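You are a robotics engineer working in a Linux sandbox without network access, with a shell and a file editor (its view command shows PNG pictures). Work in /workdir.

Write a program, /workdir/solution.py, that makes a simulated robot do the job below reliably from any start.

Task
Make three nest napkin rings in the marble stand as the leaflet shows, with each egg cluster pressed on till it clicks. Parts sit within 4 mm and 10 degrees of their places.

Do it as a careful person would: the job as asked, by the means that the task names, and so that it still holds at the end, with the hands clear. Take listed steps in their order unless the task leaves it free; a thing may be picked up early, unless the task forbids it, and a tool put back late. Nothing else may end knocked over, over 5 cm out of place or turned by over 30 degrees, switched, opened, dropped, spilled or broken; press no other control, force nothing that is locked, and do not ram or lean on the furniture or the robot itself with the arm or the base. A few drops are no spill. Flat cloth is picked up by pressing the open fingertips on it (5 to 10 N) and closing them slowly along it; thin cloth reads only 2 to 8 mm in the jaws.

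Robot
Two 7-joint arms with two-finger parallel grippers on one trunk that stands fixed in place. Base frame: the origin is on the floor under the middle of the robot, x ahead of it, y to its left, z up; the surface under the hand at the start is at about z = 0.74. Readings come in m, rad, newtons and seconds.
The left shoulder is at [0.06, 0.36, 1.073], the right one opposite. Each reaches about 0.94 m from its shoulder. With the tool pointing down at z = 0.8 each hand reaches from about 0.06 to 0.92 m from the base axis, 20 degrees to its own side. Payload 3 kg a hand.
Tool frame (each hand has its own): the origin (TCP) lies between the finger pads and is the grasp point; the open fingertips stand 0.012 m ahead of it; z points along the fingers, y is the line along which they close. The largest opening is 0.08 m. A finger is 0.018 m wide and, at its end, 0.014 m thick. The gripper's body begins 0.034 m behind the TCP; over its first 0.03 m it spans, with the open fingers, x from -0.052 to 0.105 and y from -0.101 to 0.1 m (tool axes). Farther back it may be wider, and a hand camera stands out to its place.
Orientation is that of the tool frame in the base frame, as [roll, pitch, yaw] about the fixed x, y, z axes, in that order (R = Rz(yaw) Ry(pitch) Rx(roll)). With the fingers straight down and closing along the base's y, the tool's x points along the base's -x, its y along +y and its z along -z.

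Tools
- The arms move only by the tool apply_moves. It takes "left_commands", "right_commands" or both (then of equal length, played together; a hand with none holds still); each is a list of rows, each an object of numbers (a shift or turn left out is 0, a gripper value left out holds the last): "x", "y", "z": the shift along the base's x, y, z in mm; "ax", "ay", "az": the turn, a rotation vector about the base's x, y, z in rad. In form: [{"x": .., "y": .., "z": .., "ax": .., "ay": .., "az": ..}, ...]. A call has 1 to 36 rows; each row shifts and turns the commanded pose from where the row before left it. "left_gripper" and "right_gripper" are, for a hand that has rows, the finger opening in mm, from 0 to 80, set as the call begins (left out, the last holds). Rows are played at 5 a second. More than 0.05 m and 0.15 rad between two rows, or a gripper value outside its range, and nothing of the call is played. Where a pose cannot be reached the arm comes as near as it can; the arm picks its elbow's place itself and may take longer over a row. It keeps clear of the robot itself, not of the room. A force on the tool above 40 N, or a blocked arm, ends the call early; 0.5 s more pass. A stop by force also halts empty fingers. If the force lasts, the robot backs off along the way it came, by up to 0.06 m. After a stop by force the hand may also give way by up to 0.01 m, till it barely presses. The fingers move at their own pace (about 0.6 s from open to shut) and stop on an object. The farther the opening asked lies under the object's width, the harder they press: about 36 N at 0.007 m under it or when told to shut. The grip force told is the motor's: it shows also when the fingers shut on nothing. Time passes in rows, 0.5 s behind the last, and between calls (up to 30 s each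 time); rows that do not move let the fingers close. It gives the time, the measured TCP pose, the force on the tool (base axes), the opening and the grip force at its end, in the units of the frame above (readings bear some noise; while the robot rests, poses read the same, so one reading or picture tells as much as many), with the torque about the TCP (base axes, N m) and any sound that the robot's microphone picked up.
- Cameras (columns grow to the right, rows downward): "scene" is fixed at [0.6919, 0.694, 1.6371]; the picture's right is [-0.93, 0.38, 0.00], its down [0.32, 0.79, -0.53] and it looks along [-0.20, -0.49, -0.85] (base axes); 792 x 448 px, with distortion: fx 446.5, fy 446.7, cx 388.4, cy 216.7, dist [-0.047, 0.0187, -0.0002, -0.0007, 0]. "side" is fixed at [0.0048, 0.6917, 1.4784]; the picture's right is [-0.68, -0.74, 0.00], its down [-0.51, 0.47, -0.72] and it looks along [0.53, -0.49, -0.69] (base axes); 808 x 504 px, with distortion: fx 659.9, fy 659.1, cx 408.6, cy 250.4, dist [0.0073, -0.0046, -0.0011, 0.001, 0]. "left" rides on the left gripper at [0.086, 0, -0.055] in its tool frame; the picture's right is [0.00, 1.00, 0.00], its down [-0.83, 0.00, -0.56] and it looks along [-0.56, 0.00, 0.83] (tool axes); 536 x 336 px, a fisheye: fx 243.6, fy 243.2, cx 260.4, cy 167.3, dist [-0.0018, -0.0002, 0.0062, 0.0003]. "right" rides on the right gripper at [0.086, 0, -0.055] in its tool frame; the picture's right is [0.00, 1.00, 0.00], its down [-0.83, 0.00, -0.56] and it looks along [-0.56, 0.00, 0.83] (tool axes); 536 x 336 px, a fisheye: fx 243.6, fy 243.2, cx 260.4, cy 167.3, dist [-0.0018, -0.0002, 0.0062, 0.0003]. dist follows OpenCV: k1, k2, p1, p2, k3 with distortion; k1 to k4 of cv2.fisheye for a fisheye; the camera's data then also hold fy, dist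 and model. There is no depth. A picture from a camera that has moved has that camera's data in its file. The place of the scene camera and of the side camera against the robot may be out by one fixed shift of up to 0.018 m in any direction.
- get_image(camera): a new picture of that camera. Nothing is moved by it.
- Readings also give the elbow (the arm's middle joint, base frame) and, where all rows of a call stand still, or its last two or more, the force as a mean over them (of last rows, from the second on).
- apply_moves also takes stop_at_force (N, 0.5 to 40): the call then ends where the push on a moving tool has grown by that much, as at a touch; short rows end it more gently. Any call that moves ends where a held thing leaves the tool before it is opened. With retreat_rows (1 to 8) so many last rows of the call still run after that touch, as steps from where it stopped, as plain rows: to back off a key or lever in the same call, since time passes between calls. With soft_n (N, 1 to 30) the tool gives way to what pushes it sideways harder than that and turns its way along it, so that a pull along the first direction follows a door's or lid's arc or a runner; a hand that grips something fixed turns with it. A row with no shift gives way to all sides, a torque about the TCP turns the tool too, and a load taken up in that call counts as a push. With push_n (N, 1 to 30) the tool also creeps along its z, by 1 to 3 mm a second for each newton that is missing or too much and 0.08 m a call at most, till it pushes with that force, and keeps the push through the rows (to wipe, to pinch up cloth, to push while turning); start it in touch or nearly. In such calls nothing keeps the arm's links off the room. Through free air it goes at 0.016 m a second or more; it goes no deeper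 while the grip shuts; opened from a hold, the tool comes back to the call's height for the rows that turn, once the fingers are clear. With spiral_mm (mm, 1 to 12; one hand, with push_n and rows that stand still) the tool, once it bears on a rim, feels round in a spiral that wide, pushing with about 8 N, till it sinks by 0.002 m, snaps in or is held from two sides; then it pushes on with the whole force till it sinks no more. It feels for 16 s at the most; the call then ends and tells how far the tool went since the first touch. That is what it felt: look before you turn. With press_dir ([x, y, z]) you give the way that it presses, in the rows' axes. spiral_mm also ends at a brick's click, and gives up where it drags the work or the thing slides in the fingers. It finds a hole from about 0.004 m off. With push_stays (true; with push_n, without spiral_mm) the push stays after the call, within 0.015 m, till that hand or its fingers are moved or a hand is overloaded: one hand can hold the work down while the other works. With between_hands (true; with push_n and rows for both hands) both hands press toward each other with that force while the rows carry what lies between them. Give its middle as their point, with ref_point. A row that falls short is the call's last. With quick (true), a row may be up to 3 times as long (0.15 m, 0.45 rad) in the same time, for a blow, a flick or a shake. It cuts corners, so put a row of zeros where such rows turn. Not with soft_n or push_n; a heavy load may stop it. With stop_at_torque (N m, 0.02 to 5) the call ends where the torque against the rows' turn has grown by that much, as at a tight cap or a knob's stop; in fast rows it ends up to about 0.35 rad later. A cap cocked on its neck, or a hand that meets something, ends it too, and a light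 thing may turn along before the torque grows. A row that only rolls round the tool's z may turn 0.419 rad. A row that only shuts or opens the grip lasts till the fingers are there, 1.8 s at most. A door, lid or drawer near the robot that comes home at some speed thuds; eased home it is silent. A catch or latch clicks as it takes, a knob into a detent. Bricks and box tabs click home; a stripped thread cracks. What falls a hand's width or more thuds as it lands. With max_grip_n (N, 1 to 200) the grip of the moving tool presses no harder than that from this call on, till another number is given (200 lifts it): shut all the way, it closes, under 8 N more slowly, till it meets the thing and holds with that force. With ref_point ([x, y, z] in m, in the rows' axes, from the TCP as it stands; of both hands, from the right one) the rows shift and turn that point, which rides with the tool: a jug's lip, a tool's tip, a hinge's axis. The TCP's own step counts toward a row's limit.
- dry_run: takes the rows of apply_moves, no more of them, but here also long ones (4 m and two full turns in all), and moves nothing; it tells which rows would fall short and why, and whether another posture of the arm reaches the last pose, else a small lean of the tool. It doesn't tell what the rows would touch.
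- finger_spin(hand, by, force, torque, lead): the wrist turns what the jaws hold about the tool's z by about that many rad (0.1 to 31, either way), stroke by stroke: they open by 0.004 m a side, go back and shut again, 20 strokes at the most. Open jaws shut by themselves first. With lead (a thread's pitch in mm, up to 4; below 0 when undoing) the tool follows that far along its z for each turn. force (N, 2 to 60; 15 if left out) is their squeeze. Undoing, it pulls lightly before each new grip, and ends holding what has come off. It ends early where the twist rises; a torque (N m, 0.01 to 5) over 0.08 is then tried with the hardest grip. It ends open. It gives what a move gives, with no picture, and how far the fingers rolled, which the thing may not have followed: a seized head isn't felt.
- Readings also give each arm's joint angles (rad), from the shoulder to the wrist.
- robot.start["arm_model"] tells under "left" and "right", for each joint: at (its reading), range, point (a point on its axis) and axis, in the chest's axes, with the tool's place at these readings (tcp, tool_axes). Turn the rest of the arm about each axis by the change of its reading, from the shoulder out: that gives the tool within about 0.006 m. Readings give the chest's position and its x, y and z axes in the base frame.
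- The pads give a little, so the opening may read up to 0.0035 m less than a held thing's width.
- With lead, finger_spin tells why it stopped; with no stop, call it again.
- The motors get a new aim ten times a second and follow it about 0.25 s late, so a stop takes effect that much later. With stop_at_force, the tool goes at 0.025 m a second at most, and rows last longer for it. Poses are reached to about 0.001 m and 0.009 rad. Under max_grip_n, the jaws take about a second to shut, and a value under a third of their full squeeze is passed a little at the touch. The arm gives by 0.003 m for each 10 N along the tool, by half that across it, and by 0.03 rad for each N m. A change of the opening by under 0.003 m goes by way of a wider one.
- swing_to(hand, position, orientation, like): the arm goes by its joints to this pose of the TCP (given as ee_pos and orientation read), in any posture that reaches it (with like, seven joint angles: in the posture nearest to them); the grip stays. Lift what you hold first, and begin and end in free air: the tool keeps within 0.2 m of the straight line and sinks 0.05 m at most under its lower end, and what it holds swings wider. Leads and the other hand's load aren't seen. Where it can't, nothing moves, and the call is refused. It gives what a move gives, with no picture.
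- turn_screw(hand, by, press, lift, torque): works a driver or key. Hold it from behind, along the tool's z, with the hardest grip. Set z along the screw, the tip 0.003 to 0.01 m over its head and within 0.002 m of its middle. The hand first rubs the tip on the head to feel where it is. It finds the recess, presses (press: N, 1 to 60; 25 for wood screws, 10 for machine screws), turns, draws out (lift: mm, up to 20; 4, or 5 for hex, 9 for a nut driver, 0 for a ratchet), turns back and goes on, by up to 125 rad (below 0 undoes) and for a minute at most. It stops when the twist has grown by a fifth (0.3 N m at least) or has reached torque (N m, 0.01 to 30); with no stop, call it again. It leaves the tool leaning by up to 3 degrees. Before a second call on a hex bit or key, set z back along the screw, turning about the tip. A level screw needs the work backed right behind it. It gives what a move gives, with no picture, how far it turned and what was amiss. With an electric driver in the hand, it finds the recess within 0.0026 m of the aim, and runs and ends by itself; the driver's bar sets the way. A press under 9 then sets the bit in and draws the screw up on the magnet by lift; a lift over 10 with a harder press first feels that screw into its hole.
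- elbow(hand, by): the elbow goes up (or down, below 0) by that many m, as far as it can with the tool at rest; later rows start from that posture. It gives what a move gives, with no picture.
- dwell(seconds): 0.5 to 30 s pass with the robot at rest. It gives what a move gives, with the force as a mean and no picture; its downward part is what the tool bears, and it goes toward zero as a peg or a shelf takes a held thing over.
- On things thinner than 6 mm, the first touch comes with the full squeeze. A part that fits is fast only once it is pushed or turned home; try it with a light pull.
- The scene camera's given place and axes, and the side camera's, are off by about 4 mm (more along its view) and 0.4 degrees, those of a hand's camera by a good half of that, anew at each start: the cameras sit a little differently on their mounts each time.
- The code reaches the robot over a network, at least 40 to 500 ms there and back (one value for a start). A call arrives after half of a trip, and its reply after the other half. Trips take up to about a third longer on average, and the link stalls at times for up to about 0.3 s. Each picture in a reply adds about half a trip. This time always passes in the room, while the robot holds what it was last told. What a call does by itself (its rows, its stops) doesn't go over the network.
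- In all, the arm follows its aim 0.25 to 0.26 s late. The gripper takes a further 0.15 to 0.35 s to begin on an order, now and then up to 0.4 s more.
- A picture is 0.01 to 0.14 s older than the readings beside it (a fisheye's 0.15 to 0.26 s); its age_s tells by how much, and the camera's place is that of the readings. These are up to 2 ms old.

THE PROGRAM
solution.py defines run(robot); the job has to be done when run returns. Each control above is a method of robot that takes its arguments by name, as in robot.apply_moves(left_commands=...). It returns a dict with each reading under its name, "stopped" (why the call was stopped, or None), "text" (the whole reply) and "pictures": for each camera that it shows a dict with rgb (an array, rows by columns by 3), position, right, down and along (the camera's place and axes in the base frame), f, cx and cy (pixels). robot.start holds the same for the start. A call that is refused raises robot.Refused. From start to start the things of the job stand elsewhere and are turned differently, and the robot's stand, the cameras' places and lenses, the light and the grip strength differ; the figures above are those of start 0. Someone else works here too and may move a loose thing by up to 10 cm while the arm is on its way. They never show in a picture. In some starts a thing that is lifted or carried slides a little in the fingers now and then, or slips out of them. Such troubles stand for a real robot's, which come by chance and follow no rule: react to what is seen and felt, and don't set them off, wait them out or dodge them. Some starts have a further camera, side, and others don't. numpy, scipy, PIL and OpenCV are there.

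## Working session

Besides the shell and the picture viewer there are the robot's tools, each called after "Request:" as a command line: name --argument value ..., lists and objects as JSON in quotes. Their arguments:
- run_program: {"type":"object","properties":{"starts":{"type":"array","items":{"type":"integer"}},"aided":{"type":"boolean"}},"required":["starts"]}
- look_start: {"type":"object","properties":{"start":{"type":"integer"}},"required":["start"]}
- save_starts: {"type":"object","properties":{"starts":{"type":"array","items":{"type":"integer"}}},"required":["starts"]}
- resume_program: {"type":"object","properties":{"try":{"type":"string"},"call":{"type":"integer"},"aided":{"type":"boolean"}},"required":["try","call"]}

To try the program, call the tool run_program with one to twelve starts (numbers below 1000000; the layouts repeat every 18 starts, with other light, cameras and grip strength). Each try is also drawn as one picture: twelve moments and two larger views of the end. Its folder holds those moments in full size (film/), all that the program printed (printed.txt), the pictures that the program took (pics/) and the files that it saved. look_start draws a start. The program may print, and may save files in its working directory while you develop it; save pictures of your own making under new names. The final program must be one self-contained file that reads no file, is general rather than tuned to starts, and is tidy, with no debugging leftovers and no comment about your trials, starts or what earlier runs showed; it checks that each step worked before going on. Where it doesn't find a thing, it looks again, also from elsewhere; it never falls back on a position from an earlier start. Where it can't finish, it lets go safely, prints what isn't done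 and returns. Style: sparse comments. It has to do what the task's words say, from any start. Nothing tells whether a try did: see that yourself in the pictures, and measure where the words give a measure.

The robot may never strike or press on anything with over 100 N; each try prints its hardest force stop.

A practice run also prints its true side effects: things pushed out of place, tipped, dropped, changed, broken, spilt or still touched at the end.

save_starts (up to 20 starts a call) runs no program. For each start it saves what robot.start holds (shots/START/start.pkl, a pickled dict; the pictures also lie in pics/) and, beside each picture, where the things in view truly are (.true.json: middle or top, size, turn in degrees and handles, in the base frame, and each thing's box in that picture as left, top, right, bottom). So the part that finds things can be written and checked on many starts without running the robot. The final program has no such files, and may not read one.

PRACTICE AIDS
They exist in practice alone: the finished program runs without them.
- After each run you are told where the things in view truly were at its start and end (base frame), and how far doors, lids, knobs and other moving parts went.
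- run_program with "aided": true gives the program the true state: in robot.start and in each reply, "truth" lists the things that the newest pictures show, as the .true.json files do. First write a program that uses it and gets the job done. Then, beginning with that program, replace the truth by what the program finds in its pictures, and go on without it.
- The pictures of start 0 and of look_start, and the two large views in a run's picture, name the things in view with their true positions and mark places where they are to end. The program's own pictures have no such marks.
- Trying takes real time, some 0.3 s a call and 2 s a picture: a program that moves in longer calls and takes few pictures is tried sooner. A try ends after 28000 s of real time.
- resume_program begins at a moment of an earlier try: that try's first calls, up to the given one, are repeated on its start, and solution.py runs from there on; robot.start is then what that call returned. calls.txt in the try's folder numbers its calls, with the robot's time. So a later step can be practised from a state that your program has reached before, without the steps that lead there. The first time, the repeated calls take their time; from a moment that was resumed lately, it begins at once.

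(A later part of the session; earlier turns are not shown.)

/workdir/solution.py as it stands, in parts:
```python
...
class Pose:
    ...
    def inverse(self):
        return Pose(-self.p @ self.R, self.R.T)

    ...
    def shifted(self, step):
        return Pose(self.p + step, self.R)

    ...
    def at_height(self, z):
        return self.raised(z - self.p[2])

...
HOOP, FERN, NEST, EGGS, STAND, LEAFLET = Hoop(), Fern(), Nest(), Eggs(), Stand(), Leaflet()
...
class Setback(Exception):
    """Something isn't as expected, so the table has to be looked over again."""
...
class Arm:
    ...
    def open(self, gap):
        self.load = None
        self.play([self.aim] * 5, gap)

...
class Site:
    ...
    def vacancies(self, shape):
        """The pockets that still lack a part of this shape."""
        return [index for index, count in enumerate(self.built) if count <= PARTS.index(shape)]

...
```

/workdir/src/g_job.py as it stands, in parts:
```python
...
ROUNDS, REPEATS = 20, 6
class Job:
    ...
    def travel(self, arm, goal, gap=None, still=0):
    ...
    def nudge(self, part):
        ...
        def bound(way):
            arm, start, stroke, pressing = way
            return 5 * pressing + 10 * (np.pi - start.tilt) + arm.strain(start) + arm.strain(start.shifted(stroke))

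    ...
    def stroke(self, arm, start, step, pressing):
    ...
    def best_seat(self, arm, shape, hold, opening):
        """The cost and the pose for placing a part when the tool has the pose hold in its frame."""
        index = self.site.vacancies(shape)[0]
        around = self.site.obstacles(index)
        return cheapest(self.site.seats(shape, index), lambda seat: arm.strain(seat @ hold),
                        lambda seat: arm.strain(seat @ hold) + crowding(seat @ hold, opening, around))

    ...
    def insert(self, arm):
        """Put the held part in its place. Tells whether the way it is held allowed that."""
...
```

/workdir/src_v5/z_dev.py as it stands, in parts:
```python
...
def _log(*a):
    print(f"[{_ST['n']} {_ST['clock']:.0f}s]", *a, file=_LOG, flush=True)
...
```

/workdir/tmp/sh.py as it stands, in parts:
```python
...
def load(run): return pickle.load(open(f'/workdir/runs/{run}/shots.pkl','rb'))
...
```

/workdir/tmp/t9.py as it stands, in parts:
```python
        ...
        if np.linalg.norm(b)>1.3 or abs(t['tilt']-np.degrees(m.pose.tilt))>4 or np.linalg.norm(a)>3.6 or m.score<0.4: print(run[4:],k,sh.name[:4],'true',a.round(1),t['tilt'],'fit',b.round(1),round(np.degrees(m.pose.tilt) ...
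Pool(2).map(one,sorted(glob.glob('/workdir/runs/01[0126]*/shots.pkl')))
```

```bash
cd /workdir; sed -i 's/return 5 \* pressing + 10/return 40 * pressing * part.tumbled + 10/' src/g_job.py; cat > tmp/gap_tail.py <<'E'

def _experiment(robot):
    seed = int(abs(robot.start['right_ee_pos'][0]) * 1e4 + robot.start['pictures']['left']['rgb'].sum() % 1000)
    rng = np.random.default_rng(seed); plan = set(_PLAN); insert = Job.insert; stroke = Job.stroke
    def dinsert(job, arm):
        index = job.site.vacancies(arm.load)[0]
        if (arm.load, index) in plan and not arm.grasp.interim:
            cost, seat = job.best_seat(arm, arm.load, arm.held.inverse(), arm.grasp.release)
            if cost < np.inf:
                plan.remove((arm.load, index)); name = arm.load.name
                d = (rng.uniform(27, 36) if arm.load is EGGS else rng.uniform(40, 55)) * (1 if index == 0 else -1)
                tool = seat.shifted(job.site.stand.R[:, 0] * d).at_height(104 if index else 92) @ arm.held.inverse()
                job.travel(arm, tool); arm.open(arm.grasp.release + 8)
                raise Setback(f"INJ {name} d{d:.0f} {_ST['n']}")
        return insert(job, arm)
    def dstroke(job, arm, start, step, pressing):
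        _log('STROKE', arm.side, _tp(start), step, pressing); print('stroke', pressing, _ST['n'])
        stroke(job, arm, start, step, pressing)
    Job.insert = dinsert; Job.stroke = dstroke
    _real(robot)
_real = _run; _run = _experiment; _PLAN = [(EGGS, 0), (EGGS, 1), (EGGS, 2), (FERN, 1)]; REPEATS = 3; ROUNDS = 25
E
./build.sh; cat tmp/gap_tail.py >> solution.py
```

```text
1949 solution.py
```

Request:
run_program --starts '[87,88,89,90]' --aided true

```text
start 87: the program ran to its end; ended at 4087 s after 1594 calls; force stops 0; side effects: none; picture: runs/031_start87/film.png
truly, at the start (base frame, m): marble stand middle [0.586, 0.279, 0.751], turned -74.0 degrees; steel hoop middle [0.419, 0.276, 0.773], turned 88.0 degrees; fern sprig middle [0.731, 0.366, 0.744], turned -87.0 degrees; twig nest middle [0.655, -0.072, 0.747], turned -29.0 degrees; steel hoop middle [0.662, 0.537, 0.773], turned 57.0 degrees; fern sprig middle [0.729, 0.463, 0.744], turned 159.0 degrees; twig nest middle [0.458, 0.199, 0.747], turned -169.0 degrees; steel hoop middle [0.458, 0.545, 0.773], turned -41.0 degrees; fern sprig middle [0.704, 0.641, 0.744], turned -82.0 degrees; twig nest middle [0.707, 0.068, 0.747], turned 62.0 degrees; egg cluster middle [0.778, -0.002, 0.753], turned -23.0 degrees; egg cluster middle [0.71, 0.268, 0.753], turned -53.0 degrees; egg cluster middle [0.385, 0.139, 0.753], turned 85.0 degrees
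truly, at the end (base frame, m): marble stand middle [0.586, 0.279, 0.751], turned -74.0 degrees; steel hoop middle [0.585, 0.277, 0.784], turned 106.0 degrees; fern sprig middle [0.557, 0.375, 0.803], turned -75.0 degrees; twig nest middle [0.614, 0.182, 0.814], turned -13.0 degrees; steel hoop middle [0.613, 0.182, 0.784], turned -74.0 degrees; fern sprig middle [0.613, 0.182, 0.803], turned 106.0 degrees; twig nest middle [0.585, 0.277, 0.814], turned -154.0 degrees; steel hoop middle [0.558, 0.374, 0.784], turned -74.0 degrees; fern sprig middle [0.585, 0.277, 0.803], turned -73.0 degrees; twig nest middle [0.558, 0.375, 0.814], turned 78.0 degrees; egg cluster middle [0.586, 0.276, 0.825], turned -74.0 degrees; egg cluster middle [0.558, 0.373, 0.825], turned -74.0 degrees; egg cluster middle [0.57, 0.312, 0.776], turned 109.0 degrees
g  0.24 t144 699
exam egg  0.13 t88 713
exam egg  0.22 t86 713
tw -2; tw 1; tw 1; INJ egg cluster d-33 756
exam egg  0.57 t93 792
exam egg  0.16 t55 807
exam egg  0.36 t169 807
exam egg  0.15 t61 825
exam egg  0.15 t87 825
exam egg  0.23 t90 839
exam egg  0.28 t90 839
exam egg  0.24 t153 854
exam egg  0.35 t96 854
exam egg  0.12 t57 868
exam egg  0.13 t32 868
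exam egg  0.14 t30 886
exam egg  0.15 t30 886
exam egg  0.08 t98 900
exam egg  0.13 t97 900
exam egg  0.19 t61 916
exam egg  0.19 t61 916
exam egg  0.11 t91 931
exam egg  0.20 t88 931
tw -2; tw 1; tw 1; put down 970
a stray egg cluster has been put down anew
exam egg  0.68 t2 1007
exam egg  0.20 t62 1026
exam egg  0.20 t62 1026
exam egg  0.11 t94 1042
exam egg  0.11 t32 1042
exam egg  0.16 t56 1056
exam egg  0.16 t56 1056
exam egg  0.24 t90 1070
exam egg  0.28 t89 1070
exam egg  0.08 t13 1085
exam egg  0.11 t11 1085
exam egg  0.16 t124 1099
exam egg  0.21 t90 1099
exam egg  0.11 t61 1113
exam egg  0.14 t89 1113
exam egg  0.15 t122 1130
exam egg  0.17 t126 1130
exam egg  0.22 t91 1144
exam egg  0.25 t87 1144
exam egg  0.13 t82 1158
exam egg  0.15 t90 1158
tw -2; tw 1; tw 0; no egg cluster was found that a hand can take
exam egg  0.15 t87 1220
exam egg  0.16 t119 1220
exam egg  0.06 t119 1235
exam egg  0.07 t155 1251
exam egg  0.17 t122 1265
exam egg  0.20 t121 1265
exam egg  0.25 t89 1279
exam egg  0.29 t91 1279
exam egg  0.15 t145 1293
exam egg  0.15 t91 1293
exam egg  0.17 t124 1307
exam egg  0.17 t79 1307
exam egg  0.12 t89 1321
exam egg  0.10 t126 1321
exam egg  0.08 t98 1335
exam egg  0.14 t152 1335
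exam egg  0.15 t122 1353
exam egg  0.17 t121 1353
exam egg  0.19 t92 1367
exam egg  0.29 t96 1367
exam egg  0.18 t62 1381
exam egg  0.18 t61 1381
exam egg  0.14 t87 1397
exam egg  0.21 t94 1397
tw -2; tw 1; tw 1; no egg cluster was found that a hand can take
exam egg  0.20 t88 1437
exam egg  0.28 t92 1437
exam egg  0.10 t25 1452
exam egg  0.24 t89 1466
exam egg  0.29 t91 1466
exam egg  0.19 t62 1480
exam egg  0.17 t61 1480
exam egg  0.09 t10 1495
exam egg  0.12 t9 1495
exam egg  0.16 t122 1514
exam egg  0.15 t34 1514
exam egg  0.11 t62 1528
exam egg  0.12 t95 1528
exam egg  0.14 t121 1543
exam egg  0.14 t37 1543
exam egg  0.16 t123 1557
exam egg  0.18 t121 1557
exam egg  0.14 t88 1571
exam egg  0.13 t98 1571
exam egg  0.23 t156 1586
exam egg  0.33 t170 1586
tw -2; tw 2; tw 1; no egg cluster was found that a hand can take
Not done: ring 3 lacks its egg cluster.
calls 1594 pics 429 clock 4086.9 cpu 1252

start 88: the program ran to its end; ended at 6313 s after 2410 calls; force stops 0; side effects: none; picture: runs/031_start88/film.png
truly, at the start (base frame, m): marble stand middle [0.498, 0.13, 0.751], turned 0.0 degrees; steel hoop middle [0.725, 0.594, 0.773], turned -83.0 degrees; fern sprig middle [0.69, 0.441, 0.744], turned -104.0 degrees; twig nest middle [0.375, -0.047, 0.747], turned 167.0 degrees; steel hoop middle [0.586, 0.398, 0.773], turned 41.0 degrees; fern sprig middle [0.527, 0.614, 0.744], turned -161.0 degrees; twig nest middle [0.707, -0.03, 0.747], turned 152.0 degrees; steel hoop middle [0.713, 0.37, 0.773], turned -23.0 degrees; fern sprig middle [0.545, 0.284, 0.744], turned 61.0 degrees; twig nest middle [0.69, 0.215, 0.747], turned 8.0 degrees; egg cluster middle [0.499, 0.025, 0.753], turned 38.0 degrees; egg cluster middle [0.634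, -0.062, 0.753], turned -104.0 degrees; egg cluster middle [0.656, -0.169, 0.753], turned -3.0 degrees; leaflet middle [0.906, 0.144, 0.873], turned -93.0 degrees
truly, at the end (base frame, m): marble stand middle [0.498, 0.13, 0.751], turned 0.0 degrees; steel hoop middle [0.597, 0.131, 0.784], turned 0.0 degrees; fern sprig middle [0.5, 0.13, 0.803], turned -180.0 degrees; twig nest middle [0.5, 0.13, 0.814], turned 172.0 degrees; steel hoop middle [0.5, 0.13, 0.784], turned 0.0 degrees; fern sprig middle [0.597, 0.131, 0.803], turned 180.0 degrees; twig nest middle [0.399, 0.129, 0.814], turned -174.0 degrees; steel hoop middle [0.399, 0.129, 0.784], turned 0.0 degrees; fern sprig middle [0.398, 0.129, 0.803], turned 0.0 degrees; twig nest middle [0.597, 0.131, 0.814], turned -55.0 degrees; egg cluster middle [0.501, 0.13, 0.825], turned 1.0 degrees; egg cluster middle [0.456, 0.123, 0.776], turned -166.0 degrees; egg cluster middle [0.401, 0.129, 0.825], turned 0.0 degrees
t92 1497
exam egg  0.16 t114 1515
exam egg  0.20 t114 1515
exam egg  0.27 t107 1536
exam egg  0.10 t64 1554
exam egg  0.18 t89 1554
exam egg  0.14 t86 1573
exam egg  0.19 t60 1573
exam egg  0.19 t119 1585
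exam egg  0.19 t60 1585
exam egg  0.23 t93 1606
exam egg  0.23 t84 1606
exam egg  0.20 t152 1624
exam egg  0.11 t5 1624
exam egg  0.16 t121 1638
exam egg  0.18 t121 1638
exam egg  0.23 t147 1655
exam egg  0.25 t90 1655
exam egg  0.08 t29 1672
exam egg  0.13 t68 1672
exam egg  0.13 t57 1687
exam egg  0.16 t65 1687
exam egg  0.15 t32 1704
exam egg  0.22 t84 1704
tw -1; tw -1; tw -1; put down 1732
a stray egg cluster has been put down anew
exam egg  0.67 t1 1764
exam egg  0.12 t89 1782
exam egg  0.17 t88 1782
exam egg  0.22 t61 1797
exam egg  0.23 t122 1797
exam egg  0.16 t83 1812
exam egg  0.18 t87 1812
exam egg  0.20 t119 1835
exam egg  0.14 t6 1835
exam egg  0.22 t93 1849
exam egg  0.24 t85 1849
exam egg  0.20 t121 1866
exam egg  0.23 t88 1866
exam egg  0.16 t123 1881
exam egg  0.18 t121 1881
exam egg  0.10 t30 1899
exam egg  0.13 t53 1899
exam egg  0.18 t171 1916
exam egg  0.18 t87 1916
exam egg  0.14 t57 1931
exam egg  0.17 t34 1931
tw -1; tw -0; tw -1; no egg cluster was found that a hand can take
exam egg  0.16 t89 2000
exam egg  0.35 t93 2000
exam egg  0.20 t118 2018
exam egg  0.24 t90 2018
exam egg  0.22 t86 2032
exam egg  0.23 t85 2032
exam egg  0.17 t58 2046
exam egg  0.22 t60 2046
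exam egg  0.18 t85 2063
exam egg  0.21 t84 2063
exam egg  0.22 t148 2078
exam egg  0.20 t87 2078
exam egg  0.18 t122 2107
exam egg  0.19 t87 2107
exam egg  0.15 t88 2125
exam egg  0.19 t94 2125
exam egg  0.15 t55 2143
exam egg  0.18 t86 2143
exam egg  0.18 t63 2161
exam egg  0.24 t91 2161
exam egg  0.15 t90 2176
exam egg  0.15 t89 2176
tw -1; tw -1; tw -2; no egg cluster was found that a hand can take
exam egg  0.16 t90 2224
exam egg  0.18 t119 2224
exam egg  0.16 t101 2239
exam egg  0.25 t102 2239
exam egg  0.22 t93 2254
exam egg  0.23 t88 2254
exam egg  0.14 t87 2272
exam egg  0.19 t62 2272
exam egg  0.14 t53 2290
exam egg  0.18 t86 2290
exam egg  0.17 t123 2306
exam egg  0.19 t63 2306
exam egg  0.13 t93 2324
exam egg  0.14 t97 2324
exam egg  0.20 t151 2341
exam egg  0.24 t89 2341
exam egg  0.21 t59 2357
exam egg  0.19 t59 2357
exam egg  0.15 t58 2381
exam egg  0.19 t87 2381
exam egg  0.20 t59 2398
exam egg  0.23 t88 2398
tw -1; tw 0; tw -0; no egg cluster was found that a hand can take
Not done: ring 3 lacks its egg cluster.
calls 2410 pics 630 clock 6313.4 cpu 1904

start 89: the program ran to its end; ended at 1006 s after 585 calls; force stops 0; side effects: none; picture: runs/031_start89/film.png
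truly, at the start (base frame, m): marble stand middle [0.667, 0.194, 0.751], turned -91.0 degrees; steel hoop middle [0.71, 0.602, 0.773], turned -29.0 degrees; fern sprig middle [0.605, 0.526, 0.744], turned 74.0 degrees; twig nest middle [0.633, -0.02, 0.747], turned -4.0 degrees; steel hoop middle [0.731, 0.396, 0.773], turned 153.0 degrees; fern sprig middle [0.559, 0.233, 0.744], turned -79.0 degrees; twig nest middle [0.528, 0.082, 0.747], turned -119.0 degrees; steel hoop middle [0.855, 0.528, 0.773], turned -78.0 degrees; fern sprig middle [0.773, 0.299, 0.744], turned -164.0 degrees; twig nest middle [0.586, -0.176, 0.747], turned -61.0 degrees; egg cluster middle [0.695, -0.135, 0.753], turned 36.0 degrees; egg cluster middle [0.77, 0.062, 0.753], turned -169.0 degrees; egg cluster middle [0.807, -0.041, 0.753], turned -17.0 degrees; leaflet middle [0.965, 0.186, 0.873], turned -88.0 degrees
truly, at the end (base frame, m): marble stand middle [0.667, 0.194, 0.751], turned -91.0 degrees; steel hoop middle [0.669, 0.295, 0.784], turned -92.0 degrees; fern sprig middle [0.615, 0.25, 0.756], turned 102.0 degrees; twig nest middle [0.633, -0.02, 0.747], turned -4.0 degrees; steel hoop middle [0.667, 0.194, 0.784], turned 89.0 degrees; fern sprig middle [0.668, 0.294, 0.803], turned -90.0 degrees; twig nest middle [0.528, 0.082, 0.747], turned -119.0 degrees; steel hoop middle [0.665, 0.093, 0.784], turned -92.0 degrees; fern sprig middle [0.773, 0.299, 0.744], turned -164.0 degrees; twig nest middle [0.586, -0.176, 0.747], turned -61.0 degrees; egg cluster middle [0.695, -0.135, 0.753], turned 36.0 degrees; egg cluster middle [0.77, 0.062, 0.753], turned -169.0 degrees; egg cluster middle [0.807, -0.041, 0.753], turned -17.0 degrees
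put down 85
INJ fern d-50 141
exam fern 0.67 t1 173
tw 6; tw 5; tw 5; tw 6; stroke True 204
a stray fern has been moved into the open
exam fern 0.69 t15 247
exam nest 0.60 t2 262
tw 5; tw 5; tw 5; tw 8; the fingers didn't get hold of the fern
exam fern 0.72 t15 370
tw 7; tw 6; tw 5; tw 3; the fingers didn't get hold of the fern
exam fern 0.69 t15 491
tw 5; tw 5; tw 5; tw 6; the fingers didn't get hold of the fern
Not done: ring 1 lacks its nest, egg cluster.
Not done: ring 2 lacks its fern, nest, egg cluster.
Not done: ring 3 lacks its fern, nest, egg cluster.
calls 585 pics 97 clock 1006.2 cpu 154

start 90: the program ran to its end; ended at 4481 s after 2330 calls; force stops 0; side effects: none; picture: runs/031_start90/film.png
truly, at the start (base frame, m): marble stand middle [0.423, 0.309, 0.751], turned -20.0 degrees; steel hoop middle [0.395, 0.51, 0.773], turned 62.0 degrees; fern sprig middle [0.52, 0.528, 0.744], turned -172.0 degrees; twig nest middle [0.586, -0.046, 0.747], turned 136.0 degrees; steel hoop middle [0.58, 0.541, 0.773], turned 88.0 degrees; fern sprig middle [0.663, 0.3, 0.744], turned 143.0 degrees; twig nest middle [0.737, -0.125, 0.747], turned 158.0 degrees; steel hoop middle [0.641, 0.519, 0.773], turned 144.0 degrees; fern sprig middle [0.725, 0.41, 0.744], turned 49.0 degrees; twig nest middle [0.533, 0.185, 0.747], turned -91.0 degrees; egg cluster middle [0.676, 0.204, 0.753], turned -158.0 degrees; egg cluster middle [0.647, 0.111, 0.753], turned -12.0 degrees; egg cluster middle [0.736, 0.133, 0.753], turned 28.0 degrees; leaflet middle [0.912, 0.248, 0.873], turned -87.0 degrees
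truly, at the end (base frame, m): marble stand middle [0.423, 0.309, 0.751], turned -20.0 degrees; steel hoop middle [0.424, 0.309, 0.784], turned -20.0 degrees; fern sprig middle [0.424, 0.308, 0.803], turned -20.0 degrees; twig nest middle [0.328, 0.343, 0.814], turned 176.0 degrees; steel hoop middle [0.517, 0.275, 0.784], turned 161.0 degrees; fern sprig middle [0.518, 0.275, 0.803], turned 163.0 degrees; twig nest middle [0.424, 0.309, 0.814], turned -162.0 degrees; steel hoop middle [0.328, 0.342, 0.784], turned 160.0 degrees; fern sprig middle [0.327, 0.342, 0.803], turned -20.0 degrees; twig nest middle [0.518, 0.275, 0.814], turned -51.0 degrees; egg cluster middle [0.33, 0.342, 0.825], turned -19.0 degrees; egg cluster middle [0.513, 0.12, 0.753], turned -150.0 degrees; egg cluster middle [0.426, 0.308, 0.825], turned -19.0 degrees
m egg  0.11 t96 1120
exam egg  0.23 t33 1120
exam egg  0.15 t84 1144
exam egg  0.19 t85 1144
exam egg  0.26 t87 1162
exam egg  0.26 t84 1162
exam egg  0.11 t59 1179
exam egg  0.18 t117 1179
exam egg  0.18 t175 1194
exam egg  0.19 t86 1194
exam egg  0.11 t28 1209
exam egg  0.23 t88 1209
tw -2; tw -1; tw 3; INJ egg cluster d-35 1257
exam egg  0.64 t93 1289
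exam egg  0.19 t76 1304
exam egg  0.19 t76 1304
exam egg  0.37 t177 1322
exam egg  0.37 t177 1322
exam egg  0.14 t85 1340
exam egg  0.21 t90 1340
exam egg  0.25 t87 1358
exam egg  0.25 t90 1358
exam egg  0.24 t94 1376
exam egg  0.30 t93 1376
exam egg  0.22 t78 1388
exam egg  0.23 t78 1388
exam egg  0.22 t145 1399
exam egg  0.21 t109 1399
exam egg  0.12 t117 1423
exam egg  0.16 t124 1423
exam egg  0.17 t178 1438
exam egg  0.22 t89 1438
exam egg  0.13 t7 1453
exam egg  0.24 t96 1453
tw -2; tw -1; tw 4; the left hand didn't get to where it was sent
exam egg  0.60 t93 1510
exam egg  0.36 t178 1530
exam egg  0.36 t178 1530
exam egg  0.25 t145 1547
exam egg  0.22 t33 1547
exam egg  0.23 t91 1567
exam egg  0.31 t95 1567
exam egg  0.22 t93 1579
exam egg  0.20 t152 1579
exam egg  0.18 t91 1598
exam egg  0.21 t87 1598
exam egg  0.25 t87 1626
exam egg  0.26 t86 1626
exam egg  0.24 t78 1640
exam egg  0.24 t78 1640
exam egg  0.12 t80 1662
exam egg  0.18 t81 1662
exam egg  0.11 t89 1678
exam egg  0.26 t93 1678
exam egg  0.13 t66 1695
exam egg  0.21 t67 1695
tw -2; tw -1; tw 3; put down 1756
a stray egg cluster has been put down anew
exam egg  0.66 t2 1794
exam egg  0.38 t177 1825
exam egg  0.38 t177 1825
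exam egg  0.12 t29 1850
exam egg  0.16 t108 1850
exam egg  0.12 t84 1867
exam egg  0.19 t84 1867
exam egg  0.12 t89 1883
exam egg  0.21 t90 1883
exam egg  0.24 t88 1900
exam egg  0.26 t86 1900
exam egg  0.15 t96 1915
exam egg  0.20 t95 1915
exam egg  0.20 t90 1929
exam egg  0.23 t61 1929
exam egg  0.22 t80 1942
exam egg  0.22 t80 1942
exam egg  0.24 t93 1960
exam egg  0.31 t93 1960
exam egg  0.21 t147 1972
exam egg  0.22 t27 1972
tw -2; tw -1; tw 3; no egg cluster was found that a hand can take
exam egg  0.12 t86 2049
exam egg  0.29 t94 2049
exam egg  0.41 t178 2069
tw -2; tw 0; tw 3; put down 2131
a stray egg cluster has been put down anew
exam egg  0.64 t91 2169
tw -2; tw -0; tw 3; put down 2231
a stray egg cluster has been put down anew
exam egg  0.64 t92 2267
tw -2; tw -1; tw 3; put down 2327
a stray egg cluster has been put down anew
Not done: ring 3 lacks its egg cluster.
calls 2330 pics 397 clock 4480.4 cpu 1043
```

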